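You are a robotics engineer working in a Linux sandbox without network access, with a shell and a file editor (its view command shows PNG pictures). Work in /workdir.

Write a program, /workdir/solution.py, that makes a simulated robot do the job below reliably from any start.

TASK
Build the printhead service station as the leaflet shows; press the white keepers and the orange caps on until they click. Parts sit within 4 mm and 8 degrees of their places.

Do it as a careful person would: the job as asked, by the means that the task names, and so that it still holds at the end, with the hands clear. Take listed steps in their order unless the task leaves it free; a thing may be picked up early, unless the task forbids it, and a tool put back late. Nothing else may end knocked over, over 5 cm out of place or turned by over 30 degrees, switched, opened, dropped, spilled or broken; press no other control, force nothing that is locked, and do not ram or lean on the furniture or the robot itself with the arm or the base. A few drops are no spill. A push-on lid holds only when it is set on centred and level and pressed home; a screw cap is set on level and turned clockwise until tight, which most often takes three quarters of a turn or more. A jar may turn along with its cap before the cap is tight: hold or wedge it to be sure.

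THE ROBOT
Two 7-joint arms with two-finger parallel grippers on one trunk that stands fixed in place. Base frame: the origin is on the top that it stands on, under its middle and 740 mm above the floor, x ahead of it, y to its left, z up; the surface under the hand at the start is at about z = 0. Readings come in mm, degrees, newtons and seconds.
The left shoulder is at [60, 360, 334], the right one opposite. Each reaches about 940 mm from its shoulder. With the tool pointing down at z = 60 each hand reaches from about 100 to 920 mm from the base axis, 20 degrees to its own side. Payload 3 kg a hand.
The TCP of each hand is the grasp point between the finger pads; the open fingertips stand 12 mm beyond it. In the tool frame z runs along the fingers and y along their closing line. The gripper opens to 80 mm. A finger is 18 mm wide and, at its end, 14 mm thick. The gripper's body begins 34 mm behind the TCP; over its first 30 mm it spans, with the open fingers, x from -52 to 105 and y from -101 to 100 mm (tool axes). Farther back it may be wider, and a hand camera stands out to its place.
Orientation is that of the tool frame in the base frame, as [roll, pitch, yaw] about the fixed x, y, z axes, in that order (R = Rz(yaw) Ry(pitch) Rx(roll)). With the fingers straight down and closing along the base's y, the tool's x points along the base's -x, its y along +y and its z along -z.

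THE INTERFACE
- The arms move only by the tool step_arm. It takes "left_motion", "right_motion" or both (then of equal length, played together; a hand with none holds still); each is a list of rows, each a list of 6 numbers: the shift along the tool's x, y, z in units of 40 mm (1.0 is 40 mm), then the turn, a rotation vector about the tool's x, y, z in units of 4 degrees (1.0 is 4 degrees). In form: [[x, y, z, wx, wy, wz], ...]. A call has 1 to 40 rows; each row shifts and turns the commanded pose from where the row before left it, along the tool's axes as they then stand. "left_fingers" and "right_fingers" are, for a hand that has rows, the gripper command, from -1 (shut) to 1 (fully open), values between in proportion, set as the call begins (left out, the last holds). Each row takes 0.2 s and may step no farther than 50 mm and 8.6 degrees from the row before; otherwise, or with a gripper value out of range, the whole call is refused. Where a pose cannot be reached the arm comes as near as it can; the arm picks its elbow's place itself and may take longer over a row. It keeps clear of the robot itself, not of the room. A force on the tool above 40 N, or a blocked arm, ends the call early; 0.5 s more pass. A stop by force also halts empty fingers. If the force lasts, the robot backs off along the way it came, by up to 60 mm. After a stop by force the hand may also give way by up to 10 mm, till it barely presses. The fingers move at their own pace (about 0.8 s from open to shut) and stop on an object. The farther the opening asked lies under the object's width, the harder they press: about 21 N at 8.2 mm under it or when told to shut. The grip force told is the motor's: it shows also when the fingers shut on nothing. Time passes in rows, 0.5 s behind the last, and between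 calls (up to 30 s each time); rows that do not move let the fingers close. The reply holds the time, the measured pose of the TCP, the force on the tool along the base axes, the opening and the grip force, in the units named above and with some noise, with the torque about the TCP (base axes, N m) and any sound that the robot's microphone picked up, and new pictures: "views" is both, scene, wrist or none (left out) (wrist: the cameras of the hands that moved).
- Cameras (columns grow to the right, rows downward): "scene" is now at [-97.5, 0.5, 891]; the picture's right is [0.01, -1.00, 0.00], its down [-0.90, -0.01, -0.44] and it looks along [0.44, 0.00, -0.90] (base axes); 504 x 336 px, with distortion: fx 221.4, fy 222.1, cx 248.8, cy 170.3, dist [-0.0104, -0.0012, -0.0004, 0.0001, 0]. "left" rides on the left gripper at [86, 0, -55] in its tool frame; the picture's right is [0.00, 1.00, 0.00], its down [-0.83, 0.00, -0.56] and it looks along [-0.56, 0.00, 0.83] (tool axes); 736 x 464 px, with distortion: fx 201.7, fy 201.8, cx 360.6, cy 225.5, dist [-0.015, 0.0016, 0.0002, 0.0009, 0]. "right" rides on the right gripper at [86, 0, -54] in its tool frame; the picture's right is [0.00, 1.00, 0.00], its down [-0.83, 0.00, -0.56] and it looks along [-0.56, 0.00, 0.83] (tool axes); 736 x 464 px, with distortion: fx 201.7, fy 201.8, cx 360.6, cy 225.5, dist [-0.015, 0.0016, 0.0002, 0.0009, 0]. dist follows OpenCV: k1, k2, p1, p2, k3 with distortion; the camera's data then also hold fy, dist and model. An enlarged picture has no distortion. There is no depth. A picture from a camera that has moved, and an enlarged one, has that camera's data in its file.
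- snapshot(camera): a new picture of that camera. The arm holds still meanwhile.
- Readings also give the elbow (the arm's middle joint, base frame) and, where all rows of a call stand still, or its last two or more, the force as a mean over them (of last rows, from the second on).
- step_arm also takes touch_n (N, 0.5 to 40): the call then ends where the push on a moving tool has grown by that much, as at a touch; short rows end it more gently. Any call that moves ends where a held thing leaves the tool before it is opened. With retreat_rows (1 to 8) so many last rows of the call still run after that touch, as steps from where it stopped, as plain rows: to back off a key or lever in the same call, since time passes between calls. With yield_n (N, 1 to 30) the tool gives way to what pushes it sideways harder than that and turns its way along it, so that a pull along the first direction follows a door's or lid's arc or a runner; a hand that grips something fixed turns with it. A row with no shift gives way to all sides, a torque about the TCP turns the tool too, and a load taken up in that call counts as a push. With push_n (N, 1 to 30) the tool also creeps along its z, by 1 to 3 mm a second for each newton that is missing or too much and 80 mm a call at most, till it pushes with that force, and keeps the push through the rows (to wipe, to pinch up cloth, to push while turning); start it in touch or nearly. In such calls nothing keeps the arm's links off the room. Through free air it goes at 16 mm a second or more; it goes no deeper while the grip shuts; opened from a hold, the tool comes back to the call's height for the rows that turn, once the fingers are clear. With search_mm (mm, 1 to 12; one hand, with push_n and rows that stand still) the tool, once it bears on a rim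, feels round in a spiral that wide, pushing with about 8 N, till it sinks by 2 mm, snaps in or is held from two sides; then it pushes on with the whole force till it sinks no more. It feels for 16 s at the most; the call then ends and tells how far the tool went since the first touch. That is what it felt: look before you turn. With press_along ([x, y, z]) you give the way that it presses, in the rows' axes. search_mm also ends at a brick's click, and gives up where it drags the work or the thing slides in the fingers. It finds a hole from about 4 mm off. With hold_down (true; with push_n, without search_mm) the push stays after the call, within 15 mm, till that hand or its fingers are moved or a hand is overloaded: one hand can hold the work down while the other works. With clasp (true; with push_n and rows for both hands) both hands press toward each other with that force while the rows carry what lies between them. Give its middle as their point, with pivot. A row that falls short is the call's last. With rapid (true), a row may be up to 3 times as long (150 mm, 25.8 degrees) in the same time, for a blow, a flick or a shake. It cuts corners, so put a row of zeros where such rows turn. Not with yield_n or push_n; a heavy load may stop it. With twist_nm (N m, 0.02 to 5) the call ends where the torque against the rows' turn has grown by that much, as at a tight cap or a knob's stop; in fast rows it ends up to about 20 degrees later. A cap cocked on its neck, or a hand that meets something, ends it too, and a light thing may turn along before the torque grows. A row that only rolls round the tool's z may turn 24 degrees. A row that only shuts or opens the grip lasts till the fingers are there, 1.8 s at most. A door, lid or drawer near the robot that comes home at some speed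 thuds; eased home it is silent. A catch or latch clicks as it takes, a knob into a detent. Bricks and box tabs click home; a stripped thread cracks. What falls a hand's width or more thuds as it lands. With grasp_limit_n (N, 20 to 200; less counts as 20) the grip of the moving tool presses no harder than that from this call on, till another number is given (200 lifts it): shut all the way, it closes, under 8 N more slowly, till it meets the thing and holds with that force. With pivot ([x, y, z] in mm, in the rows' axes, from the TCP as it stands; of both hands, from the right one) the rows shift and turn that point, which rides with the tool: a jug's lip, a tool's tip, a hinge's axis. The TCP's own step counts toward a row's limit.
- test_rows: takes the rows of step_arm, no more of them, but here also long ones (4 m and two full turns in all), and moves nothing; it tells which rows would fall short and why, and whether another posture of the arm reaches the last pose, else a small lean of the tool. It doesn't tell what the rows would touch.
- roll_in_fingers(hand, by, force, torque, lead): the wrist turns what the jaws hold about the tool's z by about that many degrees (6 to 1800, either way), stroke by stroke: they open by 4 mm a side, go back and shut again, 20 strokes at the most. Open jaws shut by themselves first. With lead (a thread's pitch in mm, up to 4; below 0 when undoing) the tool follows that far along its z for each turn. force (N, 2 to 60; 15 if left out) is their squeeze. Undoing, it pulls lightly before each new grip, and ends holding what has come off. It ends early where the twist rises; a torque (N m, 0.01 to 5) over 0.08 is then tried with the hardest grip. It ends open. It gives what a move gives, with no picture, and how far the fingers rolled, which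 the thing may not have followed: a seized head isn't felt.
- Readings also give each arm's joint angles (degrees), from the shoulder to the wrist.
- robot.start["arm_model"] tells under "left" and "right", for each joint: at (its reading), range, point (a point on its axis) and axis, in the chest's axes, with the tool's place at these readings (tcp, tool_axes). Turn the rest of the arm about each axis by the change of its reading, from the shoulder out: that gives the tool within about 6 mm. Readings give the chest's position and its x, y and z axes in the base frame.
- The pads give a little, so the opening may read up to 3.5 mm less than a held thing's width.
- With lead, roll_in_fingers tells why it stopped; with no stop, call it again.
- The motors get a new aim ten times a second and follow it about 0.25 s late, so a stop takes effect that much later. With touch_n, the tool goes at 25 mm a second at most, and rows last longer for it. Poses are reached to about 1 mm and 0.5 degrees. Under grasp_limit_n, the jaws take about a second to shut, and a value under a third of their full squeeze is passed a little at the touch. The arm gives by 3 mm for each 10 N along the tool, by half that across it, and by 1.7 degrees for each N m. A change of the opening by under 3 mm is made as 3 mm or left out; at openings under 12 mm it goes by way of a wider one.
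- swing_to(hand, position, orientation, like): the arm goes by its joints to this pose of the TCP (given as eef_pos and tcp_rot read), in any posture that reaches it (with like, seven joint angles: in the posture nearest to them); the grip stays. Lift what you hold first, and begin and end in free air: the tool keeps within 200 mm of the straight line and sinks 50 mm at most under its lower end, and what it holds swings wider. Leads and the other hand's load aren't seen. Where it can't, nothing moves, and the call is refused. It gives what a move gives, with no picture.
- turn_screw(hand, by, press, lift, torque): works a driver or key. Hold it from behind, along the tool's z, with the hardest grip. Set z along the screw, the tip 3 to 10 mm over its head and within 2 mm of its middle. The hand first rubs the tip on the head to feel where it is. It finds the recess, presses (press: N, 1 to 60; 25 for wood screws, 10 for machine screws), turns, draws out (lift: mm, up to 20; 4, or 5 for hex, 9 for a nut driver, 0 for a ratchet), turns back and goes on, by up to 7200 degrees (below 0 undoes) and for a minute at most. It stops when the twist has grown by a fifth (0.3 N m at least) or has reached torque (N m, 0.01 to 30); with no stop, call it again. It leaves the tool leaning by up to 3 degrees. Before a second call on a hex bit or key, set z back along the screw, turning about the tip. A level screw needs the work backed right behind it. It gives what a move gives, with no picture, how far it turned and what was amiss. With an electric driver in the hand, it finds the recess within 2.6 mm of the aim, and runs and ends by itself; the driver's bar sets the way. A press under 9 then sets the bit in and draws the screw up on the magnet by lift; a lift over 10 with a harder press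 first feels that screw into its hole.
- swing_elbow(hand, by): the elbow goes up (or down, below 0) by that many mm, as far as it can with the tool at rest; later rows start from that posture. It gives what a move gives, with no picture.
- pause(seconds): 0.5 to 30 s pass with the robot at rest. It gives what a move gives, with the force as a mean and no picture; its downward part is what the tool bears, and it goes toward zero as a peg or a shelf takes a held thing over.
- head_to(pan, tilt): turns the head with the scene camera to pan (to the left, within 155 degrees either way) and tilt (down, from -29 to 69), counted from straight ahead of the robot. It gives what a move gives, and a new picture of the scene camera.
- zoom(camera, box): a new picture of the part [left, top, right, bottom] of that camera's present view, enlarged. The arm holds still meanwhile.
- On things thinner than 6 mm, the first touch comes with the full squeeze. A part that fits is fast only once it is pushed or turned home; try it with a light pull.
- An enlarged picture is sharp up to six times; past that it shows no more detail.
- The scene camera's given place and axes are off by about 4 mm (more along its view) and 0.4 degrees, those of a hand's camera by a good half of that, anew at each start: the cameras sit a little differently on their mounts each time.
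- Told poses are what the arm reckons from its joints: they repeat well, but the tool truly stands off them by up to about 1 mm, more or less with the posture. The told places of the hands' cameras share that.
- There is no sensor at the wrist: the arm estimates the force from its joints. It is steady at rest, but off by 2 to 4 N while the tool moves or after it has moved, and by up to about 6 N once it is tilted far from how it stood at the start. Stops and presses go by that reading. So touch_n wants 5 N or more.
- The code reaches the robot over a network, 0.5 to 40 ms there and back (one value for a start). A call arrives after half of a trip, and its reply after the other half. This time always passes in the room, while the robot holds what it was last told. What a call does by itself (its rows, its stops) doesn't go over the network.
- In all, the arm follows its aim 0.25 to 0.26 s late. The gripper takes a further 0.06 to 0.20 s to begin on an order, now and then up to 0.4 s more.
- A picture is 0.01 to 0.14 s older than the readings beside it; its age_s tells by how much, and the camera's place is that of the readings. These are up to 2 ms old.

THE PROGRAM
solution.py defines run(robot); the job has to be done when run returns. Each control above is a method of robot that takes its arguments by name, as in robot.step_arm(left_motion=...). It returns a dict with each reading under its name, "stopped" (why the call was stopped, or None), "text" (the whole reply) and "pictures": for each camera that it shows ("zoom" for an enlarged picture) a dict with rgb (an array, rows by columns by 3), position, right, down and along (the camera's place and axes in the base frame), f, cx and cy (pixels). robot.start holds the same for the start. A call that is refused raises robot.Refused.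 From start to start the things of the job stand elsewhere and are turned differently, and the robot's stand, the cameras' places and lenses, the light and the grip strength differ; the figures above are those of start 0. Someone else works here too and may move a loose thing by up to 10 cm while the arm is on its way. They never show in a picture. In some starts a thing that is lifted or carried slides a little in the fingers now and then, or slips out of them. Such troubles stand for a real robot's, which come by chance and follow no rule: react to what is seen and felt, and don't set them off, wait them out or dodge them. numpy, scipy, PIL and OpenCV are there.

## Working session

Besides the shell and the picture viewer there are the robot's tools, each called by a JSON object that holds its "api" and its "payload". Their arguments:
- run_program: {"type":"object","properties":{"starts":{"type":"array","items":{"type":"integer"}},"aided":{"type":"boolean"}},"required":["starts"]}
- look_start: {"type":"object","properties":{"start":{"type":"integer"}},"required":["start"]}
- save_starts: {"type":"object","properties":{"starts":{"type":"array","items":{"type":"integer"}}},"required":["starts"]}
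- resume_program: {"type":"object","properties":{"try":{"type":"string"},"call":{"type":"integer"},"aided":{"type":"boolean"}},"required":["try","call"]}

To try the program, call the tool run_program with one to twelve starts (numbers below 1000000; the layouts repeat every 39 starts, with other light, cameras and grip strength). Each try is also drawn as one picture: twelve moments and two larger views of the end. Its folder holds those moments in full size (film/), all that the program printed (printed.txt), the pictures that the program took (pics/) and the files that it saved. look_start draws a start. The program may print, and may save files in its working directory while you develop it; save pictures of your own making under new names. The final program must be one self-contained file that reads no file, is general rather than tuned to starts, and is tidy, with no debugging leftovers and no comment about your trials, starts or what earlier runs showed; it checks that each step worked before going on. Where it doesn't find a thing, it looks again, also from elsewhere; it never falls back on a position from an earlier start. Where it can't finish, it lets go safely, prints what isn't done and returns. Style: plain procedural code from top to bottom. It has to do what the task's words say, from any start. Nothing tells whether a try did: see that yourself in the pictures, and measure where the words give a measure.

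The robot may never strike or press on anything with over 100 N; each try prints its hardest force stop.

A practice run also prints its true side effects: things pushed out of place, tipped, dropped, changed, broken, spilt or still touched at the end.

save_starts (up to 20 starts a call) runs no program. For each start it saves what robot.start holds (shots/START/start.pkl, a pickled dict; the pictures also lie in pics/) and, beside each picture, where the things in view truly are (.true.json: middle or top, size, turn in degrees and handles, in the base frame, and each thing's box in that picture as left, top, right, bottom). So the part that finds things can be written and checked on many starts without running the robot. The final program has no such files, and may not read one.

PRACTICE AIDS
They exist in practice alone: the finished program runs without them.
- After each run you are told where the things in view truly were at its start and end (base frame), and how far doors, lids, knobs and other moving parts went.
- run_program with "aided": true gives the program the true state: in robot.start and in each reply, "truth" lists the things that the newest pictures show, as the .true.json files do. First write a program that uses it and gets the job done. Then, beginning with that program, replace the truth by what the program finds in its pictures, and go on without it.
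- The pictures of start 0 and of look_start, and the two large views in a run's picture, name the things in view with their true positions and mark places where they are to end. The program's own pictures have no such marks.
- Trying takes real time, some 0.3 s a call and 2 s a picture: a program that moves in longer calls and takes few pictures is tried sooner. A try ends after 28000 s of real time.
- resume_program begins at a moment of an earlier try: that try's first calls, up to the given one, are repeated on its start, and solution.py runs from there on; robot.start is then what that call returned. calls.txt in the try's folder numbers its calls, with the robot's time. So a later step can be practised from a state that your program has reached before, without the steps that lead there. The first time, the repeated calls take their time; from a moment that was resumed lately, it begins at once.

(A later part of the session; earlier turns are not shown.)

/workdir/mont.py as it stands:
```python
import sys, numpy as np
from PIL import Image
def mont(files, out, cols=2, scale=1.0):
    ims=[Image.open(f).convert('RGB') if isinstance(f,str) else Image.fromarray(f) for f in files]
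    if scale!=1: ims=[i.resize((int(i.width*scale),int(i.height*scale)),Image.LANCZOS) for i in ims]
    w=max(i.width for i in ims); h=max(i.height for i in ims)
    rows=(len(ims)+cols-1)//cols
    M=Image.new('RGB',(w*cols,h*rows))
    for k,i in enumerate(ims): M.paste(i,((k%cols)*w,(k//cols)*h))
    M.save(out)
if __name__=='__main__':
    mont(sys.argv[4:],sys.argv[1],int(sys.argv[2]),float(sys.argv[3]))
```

```bash
cd /workdir; cat src/b_arm.py src/c_edges.py
```

```text
# ---------------------------------------------------------------- the arms' kinematics


def read_arm(reading, hand):
    """The arm's joint axes in the base frame and balls that cover its links, in the posture that the model is told for."""
    model, chest = reading["arm_model"][hand], frame(reading["chest axes"], reading["chest position"])
    point, axis = apply(chest, model["point"]), unit(np.array(model["axis"]) @ chest[:3, :3].T)
    tool = chest @ frame(model["tool_axes"], model["tcp"])
    shoulder, elbow, wrist = point[1], point[3], point[4]
    forearm = axis[4] * np.sign(axis[4] @ (elbow - wrist))
    bulge = -np.sign(shoulder[1]) * 85 * axis[5]
    balls = [*((0, shoulder - [0, 0, drop], 57) for drop in (60, 120, 180)),
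             *((0, shoulder + aside * axis[1], 56) for aside in (-73, 0, 73)),
             *((2, shoulder + part * (point[2] - shoulder), 57) for part in (0.3, 0.55, 0.8)),
             *((2, elbow + aside * axis[3], 57) for aside in (-55, 55)),
             *((4, wrist + up * forearm, 56) for up in (200, 260, 320)),
             *((4, wrist + up * forearm + bulge, radius) for up, radius in ((0, 47), (65, 42), (130, 38))),
             (5, wrist, 53), *((5, apply(tool, [0, 0, z]), 47) for z in (-240, -195)),
             (6, apply(tool, [0, 0, -145]), 48), *((6, apply(tool, [x, 0, -125]), 30) for x in (-55, 55)),
             *((6, apply(tool, [0, y, -68]), 36) for y in (-72, -36, 0, 36, 72)),
             (6, apply(tool, [75, 0, -75]), 34), (6, apply(tool, [-32, 0, -60]), 28),
             *((6, apply(tool, [0, y, -8]), 22) for y in (-45, 0, 45))]
    link, centre, radius = (np.array(column) for column in zip(*balls))
    return dict(at=np.array(model["at"]), range=np.array(model["range"]), point=point, axis=axis, tool=tool,
                link=link, centre=np.c_[centre, np.ones(len(link))], radius=radius, in_hand=np.arange(len(link)) >= len(link) - 10)


def joint_motion(arm, joint, radians):
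    cross = np.cross(np.eye(3), arm["axis"][joint])
    angle = np.asarray(radians)[..., None, None]
    motion = np.zeros(angle.shape[:-2] + (4, 4)) + np.eye(4)
    motion[..., :3, :3] += np.sin(angle) * cross + (1 - np.cos(angle)) * cross @ cross
    motion[..., :3, 3] = arm["point"][joint] - motion[..., :3, :3] @ arm["point"][joint]
    return motion


def link_motions(arm, postures):
    """How each of the seven links has moved from the model's posture."""
    turns = np.radians(postures - arm["at"])
    motions = itertools.accumulate((joint_motion(arm, k, turns[..., k]) for k in range(7)), np.matmul)
    return np.stack(list(motions), axis=-3)


def angle_about(axis, first, second):
    return np.arctan2(np.cross(first, second) @ axis, (first * second).sum(-1) - (first @ axis) * (second @ axis))


def two_turns(outer, inner, first, second, branch):
    """The turns about two square axes, the inner one first, that carry one vector onto the other."""
    with np.errstate(invalid="ignore"):
        aside = branch * np.sqrt((first ** 2).sum(-1) - (second @ outer) ** 2 - (first @ inner) ** 2)
    between = np.outer(second @ outer, outer) + np.outer(first @ inner, inner) + np.outer(aside, np.cross(outer, inner))
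    return angle_about(outer, between, second), angle_about(inner, first, between)


def postures_for(arm, tool):
    """Joint angles within range that give this tool pose, for the last joint in steps of three degrees."""
    point, axis = arm["point"], arm["axis"]
    last = np.radians(np.arange(*arm["range"][6], 3.0) - arm["at"][6])
    q7, wrist_branch, shoulder_branch = (grid.ravel() for grid in np.meshgrid(last, (-1, 1), (-1, 1)))
    sixth = tool @ inverse(arm["tool"]) @ joint_motion(arm, 6, -q7)
    shoulder = apply(inverse(sixth), point[1]) - point[4]
    upper, fore = (v - (v @ axis[3]) * axis[3] for v in (point[1] - point[3], point[4] - point[3]))
    with np.errstate(invalid="ignore"):
        inside = np.arccos((upper @ upper + fore @ fore - (shoulder ** 2).sum(-1)) / (2 * np.linalg.norm(upper) * np.linalg.norm(fore)))
    q4 = angle_about(axis[3], fore, upper) - inside
    q5, q6 = two_turns(axis[4], axis[5], shoulder, apply(joint_motion(arm, 3, -q4), point[1]) - point[4], wrist_branch)
    third = (sixth @ joint_motion(arm, 5, -q6) @ joint_motion(arm, 4, -q5) @ joint_motion(arm, 3, -q4))[:, :3, :3]
    q1, q2 = two_turns(axis[0], axis[1], np.tile(axis[2], (len(q7), 1)), third @ axis[2], shoulder_branch)
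    rest = (joint_motion(arm, 1, -q2) @ joint_motion(arm, 0, -q1))[:, :3, :3] @ third
    q3 = angle_about(axis[2], axis[3], rest @ axis[3])
    middle = arm["range"].mean(axis=1)
    postures = (np.degrees(np.stack([q1, q2, q3, q4, q5, q6, q7], axis=1)) + arm["at"] - middle + 180) % 360 - 180 + middle
    return postures[joint_room(arm, postures) > 0]


def joint_room(arm, postures):
    return np.minimum(postures - arm["range"][:, 0], arm["range"][:, 1] - postures).min(axis=-1)


def ball_centres(arm, postures):
    return np.einsum("...bij,bj->...bi", link_motions(arm, postures)[..., arm["link"], :3, :], arm["centre"])


def posture_of(world, hand):
    return np.array(world["now"][hand + "_joint angles"])


def tool_of(world, hand):
    pose = shift(*world["now"][hand + "_eef_pos"])
    pose[:3, :3] = Rotation.from_euler("xyz", world["now"][hand + "_tcp_rot"], degrees=True).as_matrix()
    return pose


def other_hand(hand):
    return HANDS[hand == "left"]


def side_of(hand):
    return 1 if hand == "left" else -1


# ---------------------------------------------------------------- keeping clear


def obstacles(world, without=None):
    things = [blocks_of(thing) for thing in world["things"] if thing is not without and thing is not world["held"]]
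    return np.concatenate([STAND, world["room"], *things])


def clearance(world, hand, postures, blocks, with_hand=True):
    """The least gap in each posture between the arm and the bench, the blocks, its own foot and the other arm."""
    arm, other = world["arms"][hand], world["arms"][other_hand(hand)]
    centres, radius = ball_centres(arm, postures), arm["radius"]
    loose = (arm["link"] > 0) & (with_hand | ~arm["in_hand"])
    room = np.minimum(point_gaps(centres[:, loose], blocks), centres[:, loose, 2]) - radius[loose]
    front, foot = arm["link"] > 3, arm["link"] == 0
    own = np.linalg.norm(centres[:, front, None] - centres[:, None, foot], axis=3) - radius[front, None] - radius[foot]
    beside = ball_centres(other, world["other posture"][hand])
    mutual = np.linalg.norm(centres[:, :, None] - beside, axis=3) - radius[:, None] - other["radius"]
    return np.minimum(room.min(axis=1), np.minimum(own.min(axis=(1, 2)), mutual.min(axis=(1, 2))))


def strain(world, hand, postures, blocks):
    """How awkward each posture is: little room to things and to the joints' ends, a twisted arm."""
    gap, room = clearance(world, hand, postures, blocks, with_hand=False), joint_room(world["arms"][hand], postures)
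    cost = 150 / np.maximum(gap + 5, 1) + 80 / (room + 2) + np.abs(postures) @ [0.02, 0.01, 0.04, 0, 0.03, 0, 0]
    return np.where((gap > 2) & (room > 1.5), cost, np.inf)


def stances(world, hand, tool, opening, blocks, rise):
    """Postures at some height over the tool pose from which the arm can come straight down to it, with their costs."""
    arm, pieces = world["arms"][hand], tool @ hand_blocks(opening)
    gaps = block_gaps(pieces, blocks)
    if gaps.min() < 0.3 or lowest(pieces) < 0.5 or block_gaps(shift(z=rise) @ pieces, blocks).min() < min(gaps.min(), 4):
        return np.zeros((0, 7)), np.zeros(0)
    low, high = postures_for(arm, tool), postures_for(arm, shift(z=rise) @ tool)
    if not len(low) or not len(high):
        return np.zeros((0, 7)), np.zeros(0)
    apart = np.linalg.norm(high[:, None] - low, axis=2)
    below = np.argmin(apart, axis=1)
    costs = (strain(world, hand, high, blocks) + strain(world, hand, low, blocks)[below]) / 2 + 0.2 * apart.min(axis=1)
    usable = np.isfinite(costs) & (apart.min(axis=1) < 10 + 0.7 * rise)
    return high[usable], costs[usable] + 40 / (gaps[:6].min() + 1) + 80 / (gaps[6:].min() + 1)


def best_stance(choices, start):
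    postures, costs = choices
    if not len(costs):
        return np.inf, None
    costs = costs + 0.04 * np.abs(postures - start).max(axis=1)
    return costs.min(), postures[np.argmin(costs)]


def swing_is_clear(world, hand, first, second, blocks, margin):
    arm = world["arms"][hand]
    way = np.linspace(first, second, int(np.abs(second - first).max() / 3) + 3)
    places = apply(link_motions(arm, way)[:, 6], arm["tool"][:3, 3])
    stray = np.linalg.norm(places - np.linspace(places[0], places[-1], len(way)), axis=1).max()
    floor = min(places[0, 2], places[-1, 2])
    if stray > 160 or places[:, 2].min() < max(floor - 30, min(floor - 3, 90)):
        return False
    gaps = clearance(world, hand, way, blocks)
    return gaps.min() >= min(margin, gaps[0] - 1, gaps[-1] - 1)


def plan_swings(world, hand, goal, barred):
    """Postures on a clear way to the goal, each reached from the one before by an even turn of all joints."""
    arm, blocks, start = world["arms"][hand], obstacles(world), posture_of(world, hand)
    nodes, verdicts = [start, goal], {}
    for end, rise in itertools.product((start, goal), (50, 130)):
        lifted = postures_for(arm, shift(z=rise) @ link_motions(arm, end)[6] @ arm["tool"])
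        nodes += sorted(lifted, key=lambda posture: np.linalg.norm(posture - end))[:1]
    for spread, margin in ((12, 18), (20, 14), (30, 10), (45, 8)):
        tries = start + RANDOM.random((400, 1)) * (goal - start) + RANDOM.normal(0, spread, (400, 7))
        tries = tries[(joint_room(arm, tries) > 3) & (apply(link_motions(arm, tries)[:, 6], arm["tool"][:3, 3])[:, 2] > 110)]
        nodes += list(tries[clearance(world, hand, tries, blocks) > 25][:25])
        lengths = 40 + np.linalg.norm((np.array(nodes)[:, None] - nodes) * [1, 1.5, 1, 1.5, 0.7, 1, 0.3], axis=2)
        verdicts = {pair: True for pair, clear in verdicts.items() if clear}
        for _ in range(250):
            before = dijkstra(lengths, indices=1, return_predecessors=True)[1]
            if before[0] < 0:
                break
            route = [0]
            while route[-1] != 1:
                route.append(before[route[-1]])
            for pair in zip(route, route[1:]):
                first, second = nodes[pair[0]], nodes[pair[1]]
                refused = any(np.abs(np.r_[first, second] - swing).max() < 3 for swing in barred)
                if not verdicts.get(pair) and (refused or not swing_is_clear(world, hand, first, second, blocks, margin)):
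                    lengths[pair], lengths[pair[::-1]] = 0, 0
                    break
                verdicts[pair] = True
            else:
                return [nodes[k] for k in route[1:]]
    return None


# ---------------------------------------------------------------- fitting shapes to the edges in pictures

EDGE_STEP = 0.35


def project(view, points):
    seen = apply(inverse(view["eye"]), points)
    return view["f"] * seen[..., :2] / np.maximum(seen[..., 2:], 1.0) + view["centre"]


def rays_through(view, pixels):
    flat = (np.asarray(pixels, float) - view["centre"]) / view["f"]
    return unit(np.concatenate([flat, np.ones_like(flat[..., :1])], axis=-1) @ view["eye"][:3, :3].T)


def on_level(view, pixels, height):
    rays, eye = rays_through(view, pixels), view["eye"][:3, 3]
    return eye + rays * (height - eye[2]) / np.minimum(rays[..., 2:], -1e-3)


def in_picture(view, pixels, border):
    rows, columns = view["rgb"].shape[:2]
    return ((pixels >= border) & (pixels <= np.array([columns, rows]) - 1 - border)).all(axis=-1)


def across(view, points, directions):
    along = unit(project(view, points + 0.01 * unit(directions)) - project(view, points))
    return along[:, ::-1] * [1, -1]


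def sample(image, pixels):
    pixels = pixels.astype(np.float32)
    return cv2.remap(image, pixels[..., 0], pixels[..., 1], cv2.INTER_LINEAR, borderMode=cv2.BORDER_REPLICATE)


def visible_edges(view, shape, pose, others):
    """Points (in the shape's frame) on those of its edges that show past the other shapes, with their directions."""
    eye = view["eye"][:3, 3]
    ends = shape["points"][shape["edges"]]
    facing = np.einsum("eij,ej->ei", shape["normals"], apply(inverse(pose), eye) - ends[:, 0]) > 0
    sharp = np.einsum("ej,ej->e", shape["normals"][:, 0], shape["normals"][:, 1]) < 0.9
    ends = ends[(facing[:, 0] != facing[:, 1]) | (facing[:, 0] & sharp)]
    length = np.linalg.norm(np.diff(project(view, apply(pose, ends)), axis=1)[:, 0], axis=1)
    counts = np.clip(np.ceil(length / np.clip(length.sum() / 150, 3, 9)), 1, 150).astype(int)
    directions = np.repeat(ends[:, 1] - ends[:, 0], counts, axis=0)
    part = np.concatenate([(np.arange(n) + 0.5) / n for n in counts])
    points = np.repeat(ends[:, 0], counts, axis=0) + part[:, None] * directions
    keep = in_picture(view, project(view, apply(pose, points)), 4)
    points, directions = points[keep], directions[keep]
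    placed = apply(pose, points)
    pixels, normals = project(view, placed), across(view, placed, directions @ pose[:3, :3].T)
    distance = np.linalg.norm(placed - eye, axis=1)
    (one, one_normal), (two, two_normal) = (cast(shape, pose, eye, rays_through(view, pixels + side * normals))
                                            for side in (-0.3, 0.3))
    slack = 0.3 + 2 * distance / view["f"]
    folded = (np.einsum("ij,ij->i", one_normal, two_normal) < 0.9) & (np.minimum(one, two) > distance - slack)
    stepped = (np.maximum(one, two) > distance + 2 * slack) & (np.minimum(one, two) > distance - slack - 2)
    keep = folded | stepped
    for other, other_pose in others:
        for side in (-3, 3):
            keep &= cast(other, other_pose, eye, rays_through(view, pixels + side * normals))[0] > distance - 0.5
    return points[keep], directions[keep]


def edge_candidates(view, pixels, normals, reach):
    """Offsets and clearness (0 to 1) of the picture's edges along each normal."""
    offsets = np.arange(-reach - 2.0, reach + 3.0)
    line = pixels[:, None] + offsets[None, :, None] * normals[:, None]
    tangent = (normals[:, ::-1] * [1, -1])[:, None]
    profile = sum(sample(view["tone"], line + k * tangent) for k in (-2, 0, 2)) / 3
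    slope = np.linalg.norm(profile[:, 2:] - profile[:, :-2], axis=2)
    before, middle, after = slope[:, :-2], slope[:, 1:-1], slope[:, 2:]
    bend = np.minimum(before - 2 * middle + after, -1e-6)
    clear = np.where((middle > before) & (middle >= after), middle ** 3 / (middle ** 3 + EDGE_STEP ** 3), 0.0)
    return offsets[2:-2] + np.clip(0.5 * (before - after) / bend, -1, 1), clear * np.sqrt(np.minimum(middle / (4 * EDGE_STEP), 1))


def edge_terms(views, edges_in, pose, spread):
    """For the model's edge points: how a step of the pose moves them, and the picture's edges near them."""
    found = []
    for view in views:
        points, directions = edges_in(view, pose)
        if len(points):
            pixels, normals = project(view, apply(pose, points)), across(view, apply(pose, points), directions @ pose[:3, :3].T)
            slopes = [((project(view, apply(nudged(pose, step), points)) - pixels) * normals).sum(axis=1) / 0.01
                      for step in 0.01 * np.eye(6)]
            found.append((view, pixels, normals, np.transpose(slopes)))
    if not found:
        return None
    slopes = np.concatenate([entry[3] for entry in found])
    reach = int(np.clip(2.5 * np.linalg.norm(slopes * spread, axis=1).max(), 6, 90))
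    offsets, clear = zip(*(edge_candidates(*entry[:3], reach) for entry in found))
    return slopes, np.concatenate(offsets), np.concatenate(clear)


def search_step(slopes, clear, spread):
    """The step, of many tried within the spread, that brings the most model points onto edges."""
    reach = clear.shape[1] // 2
    blur = max(1.2, reach / 14)
    kernel = np.exp(-0.5 * (np.subtract.outer(np.arange(2 * reach + 1), np.arange(2 * reach + 1)) / blur) ** 2)
    chosen = np.arange(0, len(slopes), len(slopes) // 300 + 1)
    support = np.pad((clear[chosen, :, None] * kernel).max(axis=1), ((0, 0), (1, 1)))
    steps = RANDOM.normal(0, 1, (5000, 6))
    columns = np.clip(np.rint(steps * spread @ slopes[chosen].T).astype(int) + reach + 1, 0, 2 * reach + 2)
    scores = support[np.arange(len(chosen)), columns].mean(axis=1) - 0.002 * (steps ** 2).sum(axis=1)
    return steps[np.argmax(scores)] * spread, blur


def fit_edges(views, edges_in, start, spread):
    """The pose near the start whose edges best match the pictures, and the share of its edges that were found."""
    pose, spread, share = start, np.array(spread, float), 0.0
    for stage in range(3):
        terms = edge_terms(views, edges_in, pose, spread * (stage == 0))
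        if terms is None:
            return start, 0.0
        slopes, offsets, clear = terms
        step, blur = search_step(slopes, clear, spread) if stage == 0 else (np.zeros(6), 1.2)
        for width in (1.5 * blur, blur, blur, 1.5, 1.0):
            weights = clear * np.exp(-0.5 * ((offsets - (slopes @ step)[:, None]) / width) ** 2)
            support = weights.sum(axis=1)
            targets = (weights * offsets).sum(axis=1) / np.maximum(support, 1e-9)
            trust = support / (support + 0.15)
            weighted = slopes.T * trust / (3 * width) ** 2
            step = np.linalg.solve(weighted @ slopes + np.diag(spread ** -2.0),
                                   weighted @ targets - step_between(start, pose) / spread ** 2)
            share = trust.mean()
        pose = nudged(pose, step)
    return pose, share


def fit_shape(view, shape, start, spread, others):
    return fit_edges([view], lambda seen, pose: visible_edges(seen, shape, pose, others), start, spread)
```

```bash
cd /workdir; cat src/d_move.py src/e_find.py src/f_plan.py
```

```text
# ---------------------------------------------------------------- moving and looking


def call(world, method, **arguments):
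    reply = getattr(world["robot"], method)(**arguments)
    world["now"].update(reply)
    return reply


def rows_between(start, goal, stride):
    step = step_between(start, goal)
    count = int(np.ceil(max(np.linalg.norm(step[:3]) / stride, np.linalg.norm(step[3:]) / 6, 1)))
    return [np.r_[step[:3] @ axes / 40 / count, step[3:] @ axes / 4 / count].tolist()
            for axes in (nudged(start, step * k / count)[:3, :3] for k in range(count))]


def in_reach(world, hand, goal):
    rows = rows_between(world["aim"][hand], goal, 25)[:40]
    return "fall short" not in world["robot"].test_rows(**{hand + "_motion": rows})["text"]


def glide(world, hand, goal, stride=25.0, **options):
    """Moves the tool straight to the goal; tells whether it got there."""
    rows = rows_between(world["aim"][hand], goal, stride)
    for first in range(0, len(rows), 40):
        if call(world, "step_arm", **{hand + "_motion": rows[first:first + 40]}, **options)["stopped"]:
            break
    arrived = not world["now"]["stopped"] and near(tool_of(world, hand), goal, 4, 2)
    world["aim"][hand] = goal if arrived else tool_of(world, hand)
    return arrived


def set_fingers(world, hand, opening, **options):
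    command = float(np.clip(opening / 40 - 1, -1, 1))
    call(world, "step_arm", **{hand + "_motion": [[0.0] * 6] * 3, hand + "_fingers": command}, **options)


def swing(world, hand, goal):
    """Brings the arm to the posture by a clear way; tells whether it got there."""
    arm, barred = world["arms"][hand], []
    for _ in range(5):
        route = plan_swings(world, hand, goal, barred)
        if route is None:
            return False
        for posture in route:
            tool = link_motions(arm, posture)[6] @ arm["tool"]
            angles = Rotation.from_matrix(tool[:3, :3]).as_euler("xyz", degrees=True)
            try:
                call(world, "swing_to", hand=hand, position=tool[:3, 3].tolist(), orientation=angles.tolist(), like=posture.tolist())
            except world["robot"].Refused:
                barred.append(np.r_[posture_of(world, hand), posture])
                break
            if world["now"]["stopped"]:
                world["aim"][hand] = tool_of(world, hand)
                return False
            world["aim"][hand] = tool
            if np.abs(posture_of(world, hand) - posture).max() > 15:
                break
        else:
            return True
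    return False


def swing_to_pose(world, hand, tool):
    choices = stances(world, hand, tool, 80, obstacles(world), 0)
    posture = best_stance(choices, posture_of(world, hand))[1]
    return posture is not None and swing(world, hand, posture)


def parking_posture(arm, hand):
    postures = postures_for(arm, shift(430, 520 * side_of(hand), 330) @ pointing_down(180 + 20 * side_of(hand)))
    return postures[np.argmin(np.abs(postures[:, [0, 2, 4]]).sum(axis=1))]


def is_parked(world, hand):
    return np.abs(posture_of(world, hand) - world["other posture"][other_hand(hand)]).max() < 8


def park(world, hand):
    """Puts the arm aside, where it leaves the bench to the other one."""
    return is_parked(world, hand) or swing(world, hand, world["other posture"][other_hand(hand)])


def enlarge(world, hand, box):
    picture = call(world, "zoom", camera=hand, box=[float(edge) for edge in box])["pictures"]["zoom"]
    tool = frame([picture["right"], picture["down"], picture["along"]], picture["position"]) @ inverse(MOUNT)
    tool[:3, 3] = (tool[:3, 3] + world["now"][hand + "_eef_pos"]) / 2
    return dict(rgb=picture["rgb"], tone=cv2.GaussianBlur(np.sqrt(picture["rgb"].astype(np.float32) + 4), (0, 0), 0.9),
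                hand=hand, tool=tool, eye=tool @ world["mount"][hand], f=picture["f"],
                centre=np.array([picture["cx"], picture["cy"]]), opening=world["now"][hand + "_width"])


def look(world, hand, points, margin):
    """An enlarged picture from the hand's camera that holds the points, with a margin in mm round them."""
    lens = world["robot"].start["pictures"][hand]
    whole = np.array(lens["rgb"].shape[1::-1], float)
    camera = dict(eye=tool_of(world, hand) @ world["mount"][hand], f=lens["f"], centre=np.array([lens["cx"], lens["cy"]]))
    pixels = project(camera, (np.reshape(points, (-1, 1, 3)) + margin * np.r_[np.eye(3), -np.eye(3)]).reshape(-1, 3))
    half = whole / 2 * np.clip((np.ptp(pixels, axis=0) / whole).max(), 1 / 6, 0.7)
    middle = np.clip((pixels.min(axis=0) + pixels.max(axis=0)) / 2, half, whole - half)
    return enlarge(world, hand, np.r_[middle - half, middle + half])


def finger_edges(view, pose):
    """Points on the fingers' sharp edges, in the frame of the camera as it should sit."""
    lines = np.concatenate([(FINGER_LINES + [0, view["opening"] / 2, 0]) * [1, side, 1] for side in (-1, 1)])
    lines = apply(inverse(MOUNT), lines)
    points = np.concatenate([np.linspace(first, second, 16)[1:-1] for first, second in lines])
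    keep = in_picture(view, project(view, apply(pose, points)), 5)
    return points[keep], np.repeat(lines[:, 1] - lines[:, 0], 14, axis=0)[keep]


def calibrate_camera(world, hand):
    """Finds how the camera sits on its mount from where it sees the open fingers; tells whether they were found."""
    views = [dict(look(world, hand, apply(tool_of(world, hand), [0, side * 48, -3]), 19), eye=MOUNT) for side in (-1, 1)]
    pose, share = fit_edges(views, finger_edges, MOUNT, [2.5, 2.5, 2.5, 0.25, 0.25, 0.25])
    world["mount"][hand] = MOUNT @ inverse(pose) @ MOUNT
    return share > 0.5


def make_world(robot):
    arms = {hand: read_arm(robot.start, hand) for hand in HANDS}
    world = dict(robot=robot, now=dict(robot.start), arms=arms, things=[], held=None, mount=dict.fromkeys(HANDS, MOUNT),
                 room=leaflet_blocks(shift(445), 700))
    world["aim"] = {hand: tool_of(world, hand) for hand in HANDS}
    world["other posture"] = {other_hand(hand): parking_posture(arms[hand], hand) for hand in HANDS}
    return world


def leaflet_blocks(foot, width):
    """The leaning leaflet, from the middle of its lower edge, and the wall behind it."""
    return foot @ np.array([spin(y=35) @ block(0, 60, -width / 2, width / 2, 0, 330), block(195, 300, -1500, 1500, 0, 1500)])


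# ---------------------------------------------------------------- finding things


def survey_views(world, hand, x, y):
    park(world, other_hand(hand))
    if not swing_to_pose(world, hand, shift(x, y, 400) @ pointing_down(180, 20)):
        return []
    return [enlarge(world, hand, [218, top, 518, top + 189]) for top in (5, 100)]


# ---------------------------------------------------------------- choosing grasps and places

HOVER = 65.0
TILTS = (0, 8, -8, 16, -16, 24, -24, 34, -32, 42)
APPROACH_PLAY, RELEASE_PLAY = 10.0, 4.0


def grasps(thing):
    """Ways to take the part where it rests, as (cost, tool pose, width)."""
    kind, pose = KINDS[thing["kind"]], thing["pose"]
    blocks = blocks_of(thing)
    hold = apply(pose, [0, 0, kind["hold"] if pose[2, 2] > 0.9 else 0.62 * kind["size"][2]])
    if pose[2, 2] <= 0.9:
        hold[2] = max(middle_of(thing)[2], apply(blocks, CUBE)[..., 2].max() - 8)
    if kind["round"] and abs(pose[2, 2]) > 0.9:
        closings = [(heading, 0) for heading in np.arange(0, 360, 22.5)]
    else:
        closings = [(heading_of(pose[:, k]) + side, k) for k in range(3) for side in (-90, 90)
                    if abs(pose[2, k]) < 0.3 and kind["size"][k] < 70]
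    for (heading, k), tilt in itertools.product(closings, TILTS):
        centre = hold + (middle_of(thing) - hold) @ pose[:3, k] * pose[:3, k]
        tool = shift(*centre) @ pointing_down(heading, tilt) @ shift(z=-6)
        tool[2, 3] += max(lowest(blocks) + 1, hold[2] - 6) - lowest(tool @ FINGER[0])
        if block_gaps(tool @ np.array(PALM), blocks).min() > 1:
            yield 1.2 * abs(tilt) + 20 * (k == 2), tool, kind["size"][k]


def set_downs(kind, grip):
    """For a part held so: the quarter turns that it would still lack once set down, with the tool's tilt for that."""
    for axis, sign in itertools.product(range(3), (1, -1)):
        up = sign * grip[:3, axis]
        exact = np.degrees(np.arctan2(up[0], -up[2]))
        tilt = np.clip(exact, min(TILTS), max(TILTS))
        if abs(up[1]) < 0.2 and abs(exact - tilt) < 19 and (axis == 2 or not KINDS[kind]["round"] or axis == np.argmin(np.abs(grip[1, :2]))):
            yield (1 - sign if axis == 2 else 1), tilt


def free_spots(world, hand, without=None):
    """A few places on the bench, far from other things, easy for the hand to reach and not far from the chassis."""
    spots = np.array([(x, y, 8) for x in range(200, 481, 20) for y in range(-440, 441, 20)], float)
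    room = point_gaps(spots, obstacles(world, without))
    shoulder = np.linalg.norm(spots[:, :2] - world["arms"][hand]["point"][1, :2], axis=1)
    costs = (np.maximum(100 - room, 0) + 0.4 * np.maximum(np.abs(shoulder - 470) - 60, 0)
             + 0.1 * np.linalg.norm(spots - world["things"][0]["pose"][:3, 3], axis=1))
    chosen = []
    for k in np.argsort(costs):
        if room[k] > 45 and all(np.linalg.norm(spots[k] - spot) > 90 for spot in chosen):
            chosen.append(spots[k])
    return [spot[:2] for spot in chosen[:4]]


def settled(kind, pose):
    """Where a part comes to rest that is let go on the bench nearly level."""
    k = np.argmax(np.abs(pose[2, :3]))
    tipping = np.cross(pose[:3, k] * np.sign(pose[2, k]), [0, 0, 1])
    turn = spin(*np.degrees(np.arcsin(np.linalg.norm(tipping))) * unit(tipping)) @ shift(*-pose[:3, 3]) @ pose
    return resting(kind, turn, *middle_of(dict(kind=kind, pose=pose))[:2])


def priced(world, hand, tool, opening, blocks, start):
    """The cost and the posture of hovering over the tool pose."""
    key = hand, opening, (tool.round(1) + 0.0).tobytes()
    if key not in world["stances"]:
        world["stances"][key] = stances(world, hand, tool, opening, blocks, HOVER)
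    return best_stance(world["stances"][key], start)


def plan_seating(world, thing, seat, hold, start):
    """The best way to bring a part that is held so into its seat."""
    blocks, best = obstacles(world, thing), None
    for turn in np.arange(0, 360, 22.5) if KINDS[thing["kind"]]["round"] else (0, 180):
        goal = seat @ spin(z=turn)
        tool = world["things"][0]["pose"] @ goal @ inverse(hold["grip"])
        cost, posture = priced(world, hold["hand"], tool, hold["width"] + RELEASE_PLAY, blocks, start)
        if posture is not None and (best is None or cost < best["cost"]):
            best = dict(cost=cost, tool=tool, posture=posture, goal=goal)
    return best


def plan_set_down(world, thing, seat, hold, start, turns_left):
    """A way to put a part that is held so on the bench, so many turns from upright, where the next move can take it."""
    blocks, kind, grip = obstacles(world, thing), thing["kind"], hold["grip"]
    turns = [pointing_down(heading, tilt) for left, tilt in set_downs(kind, grip) if left == turns_left for heading in range(0, 360, 30)]
    for spot in free_spots(world, hold["hand"], thing):
        options = []
        for turn in turns:
            tool = resting(kind, turn @ grip, *spot) @ inverse(grip)
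            tool[2, 3] += np.clip(0.8 - lowest(tool @ hand_blocks(hold["width"])), 0, 2.5)
            cost, posture = priced(world, hold["hand"], tool, hold["width"] + APPROACH_PLAY, blocks, start)
            if posture is not None and block_gaps(tool @ grip @ KINDS[kind]["blocks"], blocks).min() > 20:
                options.append(dict(cost=cost, tool=tool, posture=posture, goal=None))
        for option in sorted(options, key=lambda option: option["cost"])[:4]:
            later = dict(thing, pose=settled(kind, option["tool"] @ grip), failed=[])
            future = dict(world, things=[later if other is thing else other for other in world["things"]], held=None)
            if seat is None or plan_move(future, later, seat, turns_left - 1):
                return option
    return None


def plan_release(world, thing, seat, hold, start, turns_left):
    """The release of a held part: in its seat for turns_left below zero, or else on the bench."""
    if turns_left < 0:
        return plan_seating(world, thing, seat, hold, start)
    return plan_set_down(world, thing, seat, hold, start, turns_left)


def plan_move(world, thing, seat, turns_left):
    """The best grasp and release that take the part to its seat, or to a rest with so many turns to go."""
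    if turns_left < 0 and thing["pose"][2, 2] < 0.9:
        return None
    blocks, best = obstacles(world, thing), None
    for extra, group in itertools.groupby(sorted(grasps(thing), key=lambda grasp: grasp[0]), key=lambda grasp: grasp[0]):
        picks = []
        if best and extra + 35 > best[0]:
            break
        for (_, tool, width), hand in itertools.product(group, HANDS):
            hold = dict(hand=hand, width=width, grip=inverse(tool) @ thing["pose"], tool=tool)
            tried = any(hand == other and near(tool, failed, 15, 6) for other, failed in thing["failed"])
            if not tried and (turns_left < 0 or turns_left in dict(set_downs(thing["kind"], hold["grip"]))):
                cost, hold["posture"] = priced(world, hand, tool, width + APPROACH_PLAY, blocks, posture_of(world, hand))
                if hold["posture"] is not None:
                    picks.append((cost + extra + 8 * (not is_parked(world, other_hand(hand))), hold))
        for cost, hold in sorted(picks, key=lambda pick: pick[0])[:None if turns_left < 0 else 2]:
            if best and cost + (15 if turns_left < 0 else 35) > best[0]:
                break
            release = plan_release(world, thing, seat, hold, hold["posture"], turns_left)
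            if release and (best is None or cost + release["cost"] < best[0]):
                best = cost + release["cost"], hold, release
    return best and best[1:]


def plan_transfer(world, thing, seat):
    world["stances"] = {}
    return next(filter(None, (plan_move(world, thing, seat, turns_left) for turns_left in (-1, 0, 1, 2))), None)
```

```bash
cd /workdir; cat src/g_job.py devtail.py devaid.py devtruth.py devlib.py
```

```text
# ---------------------------------------------------------------- the job

ON_BENCH = [3, 3, 0.1, 0.03, 0.03, 5]
IN_HAND = [1.5, 0.15, 1.5, 0.3, 3, 0.3]
LEADS = dict(pad=14.2, hood=28, spring=36.2, wiper=9.2, sled=16.2, keeper=10.2, cap=5)


def hand_shape(opening):
    return make_shape(apply(hand_blocks(opening)[:7], CUBE))


def blockers(world, view, without):
    """What may hide parts of a thing in the view: the hand, what it holds and the things round about."""
    others = [(hand_shape(view["opening"]), view["tool"])]
    for thing in world["things"]:
        if not any(thing is other for other in without) and in_picture(view, project(view, middle_of(thing)), -300):
            others.append((KINDS[thing["kind"]]["shape"], thing["pose"]))
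    return others


def spread_of(thing, spread):
    return np.array(spread) * ([1, 1, 1, 1, 1, 0.01] if KINDS[thing["kind"]]["round"] and abs(thing["pose"][2, 2]) > 0.9 else 1)


def refit(world, view, thing):
    pose, share = fit_shape(view, KINDS[thing["kind"]]["shape"], thing["pose"], spread_of(thing, ON_BENCH), blockers(world, view, [thing]))
    note("refit", thing["kind"], step_between(thing["pose"], pose), round(share, 2))
    if share > 0.45:
        thing["pose"] = settled(thing["kind"], pose)
    return share > 0.45


def station_of(world):
    return [thing for thing in world["things"] if thing["seat"] is not None]


def place_station(world, pose):
    for thing in station_of(world):
        thing["pose"] = pose @ thing["seat"]


def refit_station(world, view):
    station = station_of(world)
    shape = make_shape([apply(thing["seat"], solid) for thing in station for solid in KINDS[thing["kind"]]["shape"]["solids"]])
    pose, share = fit_shape(view, shape, station[0]["pose"], [2, 2, 0.1, 0.03, 0.03, 1], blockers(world, view, station))
    note("station", step_between(station[0]["pose"], pose), round(share, 2))
    if share > 0.4:
        place_station(world, shift(*pose[:2, 3]) @ spin(z=heading_of(pose[:, 0])))
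    return share > 0.4


def refit_grip(world, view, thing, hold):
    inside = dict(view, eye=world["mount"][hold["hand"]])
    pose, share = fit_shape(inside, KINDS[thing["kind"]]["shape"], hold["grip"], IN_HAND, [(hand_shape(view["opening"]), shift())])
    note("grip", step_between(hold["grip"], pose), round(share, 2))
    return pose, share


def corners_of(thing):
    return apply(blocks_of(thing), CUBE).reshape(-1, 3)


def line_up(world, hand, tool):
    """Takes out what the arm's friction leaves between its aim and the tool pose."""
    return nudged(world["aim"][hand], step_between(tool_of(world, hand), tool) * [1, 1, 0, 1, 1, 1])


def take(world, thing, seat, hold, release):
    hand = hold["hand"]
    if not (park(world, other_hand(hand)) and swing(world, hand, hold["posture"])):
        return False
    if not refit(world, look(world, hand, corners_of(thing), 12), thing):
        return False
    tool = thing["pose"] @ inverse(hold["grip"])
    if not in_reach(world, hand, tool):
        note("not in reach")
        return False
    set_fingers(world, hand, hold["width"] + APPROACH_PLAY)
    glide(world, hand, shift(z=HOVER - 20) @ tool)
    if not glide(world, hand, tool, 5, touch_n=7):
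        return False
    set_fingers(world, hand, 0)
    hold["grip"] = inverse(tool_of(world, hand)) @ thing["pose"]
    hold["grip"][1, 3] = 0
    note("took", step_between(tool, tool_of(world, hand)), hold["width"], world["now"][hand + "_width"])
    world["held"] = thing
    glide(world, hand, shift(z=HOVER) @ tool)
    return True


def put(world, thing, seat, hold, release):
    hand, kind = hold["hand"], thing["kind"]
    if not swing(world, hand, release["posture"]):
        return False
    thing["pose"] = tool_of(world, hand) @ hold["grip"]
    if release["goal"] is None:
        refit_grip(world, look(world, hand, corners_of(thing), 8), thing, hold)
        glide(world, hand, shift(z=10) @ release["tool"])
        glide(world, hand, release["tool"], 2, touch_n=6)
        thing["pose"] = settled(kind, tool_of(world, hand) @ hold["grip"])
        set_fingers(world, hand, hold["width"] + APPROACH_PLAY)
    else:
        view = look(world, hand, np.r_[corners_of(thing), corners_of(dict(thing, pose=world["things"][0]["pose"] @ seat))], 22)
        refit_station(world, view)
        refit_grip(world, view, thing, hold)
        tool = world["things"][0]["pose"] @ release["goal"] @ inverse(hold["grip"])
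        glide(world, hand, shift(z=LEADS[kind] + 5) @ tool)
        note("above", step_between(shift(z=LEADS[kind] + 5) @ tool, tool_of(world, hand)))
        aim = line_up(world, hand, tool)
        glide(world, hand, shift(z=-3) @ aim, 2)
        note("lined", step_between(shift(z=LEADS[kind] + 2) @ tool, tool_of(world, hand)))
        glide(world, hand, shift(z=-LEADS[kind] - 9) @ aim, 2, touch_n=7)
        note("down", step_between(tool, tool_of(world, hand)))
        if kind in ("keeper", "cap"):
            glide(world, hand, shift(z=-12) @ world["aim"][hand], 1, touch_n=16)
            note("press", step_between(tool, tool_of(world, hand)))
            glide(world, hand, shift(z=-15) @ world["aim"][hand], 1, touch_n=30)
            note("press", step_between(tool, tool_of(world, hand)))
        set_fingers(world, hand, hold["width"] + RELEASE_PLAY)
        thing["seat"] = seat
        place_station(world, world["things"][0]["pose"])
    world["held"] = None
    glide(world, hand, shift(z=HOVER) @ world["aim"][hand], 15)
    look(world, hand, corners_of(thing), 15)
    return True


def run(robot):
    world = make_world(robot)
    for hand in HANDS:
        arm = world["arms"][hand]
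        glide(world, hand, link_motions(arm, world["other posture"][other_hand(hand)])[6] @ arm["tool"], 35, **{hand + "_fingers": 1.0})
    for hand in HANDS:
        park(world, hand)
    survey(world)
    for hand in HANDS:
        park(world, other_hand(hand))
        for spot in free_spots(world, hand):
            if swing_to_pose(world, hand, shift(spot[0] - 20, spot[1], 110) @ pointing_down(180, 25)) and calibrate_camera(world, hand):
                break
    for kind, seat in STEPS:
        thing = next(thing for thing in world["things"] if thing["kind"] == kind and thing["seat"] is None)
        for _ in range(5):
            plan = plan_transfer(world, thing, seat)
            note("PLAN", kind, plan and (plan[0]["hand"], plan[1]["goal"] is not None))
            if not plan or not take(world, thing, seat, *plan) or not put(world, thing, seat, *plan):
                note("FAILED")
                return
            if thing["seat"] is not None:
                break
    for hand in HANDS:
        park(world, hand)

# ===== development harness =====
import pickle,time
np.set_printoptions(suppress=True,linewidth=200,precision=2)
_log=open('log.txt','w'); _n=[0]; _t0=time.time(); _W={}
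def note(*a): print('   ',*a,file=_log,flush=True)
_call=call
def call(world,method,**k):
    _W['w']=world
    try: r=_call(world,method,**k)
    except world['robot'].Refused as e: print('REFUSED',method,e,file=_log,flush=True); raise
    h=k.get('hand') or k.get('camera') or ('left' if 'left_motion' in k else 'right'); n=world['now']
    extra=[l[:150] for l in r['text'].split('\n') if not l.startswith(('left_','right_','chest','head ','time_s','left joints','right joints','hardest press'))]
    opts={a:b for a,b in k.items() if not a.endswith('motion') and a not in ('hand','position','orientation','like','box','camera')}
    if method!='zoom': print('%5.0f %6.1f'%(time.time()-_t0,n['time_s']),method[:5],h[0],opts or '',n[h+'_eef_pos'],'F',n[h+'_force'],'w',n[h+'_width'],np.round(n[h+'_joint angles']).astype(int) if method=='swing_to' else '',*extra,file=_log,flush=True)
    if 'truth' in r: _W['truth']=r['truth']
    return r
_enlarge=enlarge
def enlarge(world,hand,box):
    v=_enlarge(world,hand,box); _n[0]+=1
    d={k:x for k,x in v.items() if k not in ('tone','rgb')}; d['png']=cv2.imencode('.png',v['rgb'])[1]; d['truth']=_W.get('truth'); d['time']=world['now']['time_s']
    d['things']=[{k:x for k,x in t.items() if k!='failed'} for t in world['things']]; d['held']=next((i for i,t in enumerate(world['things']) if t is world['held']),None); d['room']=world['room']
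    d['posture']={h:posture_of(world,h) for h in HANDS}
    pickle.dump(d,open('v%03d.pkl'%_n[0],'wb')); note('view',_n[0]); v['truth']=d['truth']
    return v
exec(open('/workdir/devtruth.py').read())
def survey(world):
    T={}
    for hand in HANDS:
        for y in (400,120):
            for v in survey_views(world,hand,340,y*side_of(hand)):
                for t in v['truth']: T[t['name'],tuple(t['centre'])]=t
    for t in world['robot'].start['truth']: T[t['name'],tuple(t['centre'])]=t
    world['things']=truth_things(T.values()); world['things'][0]['seat']=shift(); world['room']=truth_room(T.values())
    pickle.dump(list(T.values()),open('truth.pkl','wb'))
NAMES={'station chassis':'chassis','waste ink pad':'pad','spittoon hood':'hood','nozzle wiper':'wiper','cap sled':'sled','post keeper':'keeper','nozzle cap':'cap','sled spring':'spring'}
def truth_thing(t):
    k=NAMES[t['name']]
    turn=spin(z=t['yaw']+180)@spin(y=90) if t['tilt']>45 else spin(z=t['yaw'])
    return dict(kind=k,pose=resting(k,turn,*t['centre'][:2]),failed=[],seat=None,sure=True)
def truth_room(T):
    room=[]
    for t in T:
        P=shift(*t['centre'][:2])@spin(z=t['yaw'])
        if t['name']=='leaflet': room+=list(leaflet_blocks(P@spin(z=90)@shift(-96),420))
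        elif t['name'] not in NAMES: L,W,H=t['size']; room.append(P@block(-L/2,L/2,-W/2,W/2,0,H))
    return np.array(room)
def truth_things(T):
    return sorted([truth_thing(t) for t in T if t['name'] in NAMES],key=lambda t:t['kind']!='chassis')
# offline helpers (development only)
import pickle,sys,glob,time,json
sys.path.insert(0,'/workdir')
for _f in sorted(glob.glob('/workdir/src/*.py')): exec(compile(open(_f).read(),_f,'exec'))
from mont import mont
np.set_printoptions(suppress=True,linewidth=170,precision=2)
exec(open('/workdir/devtruth.py').read())
```

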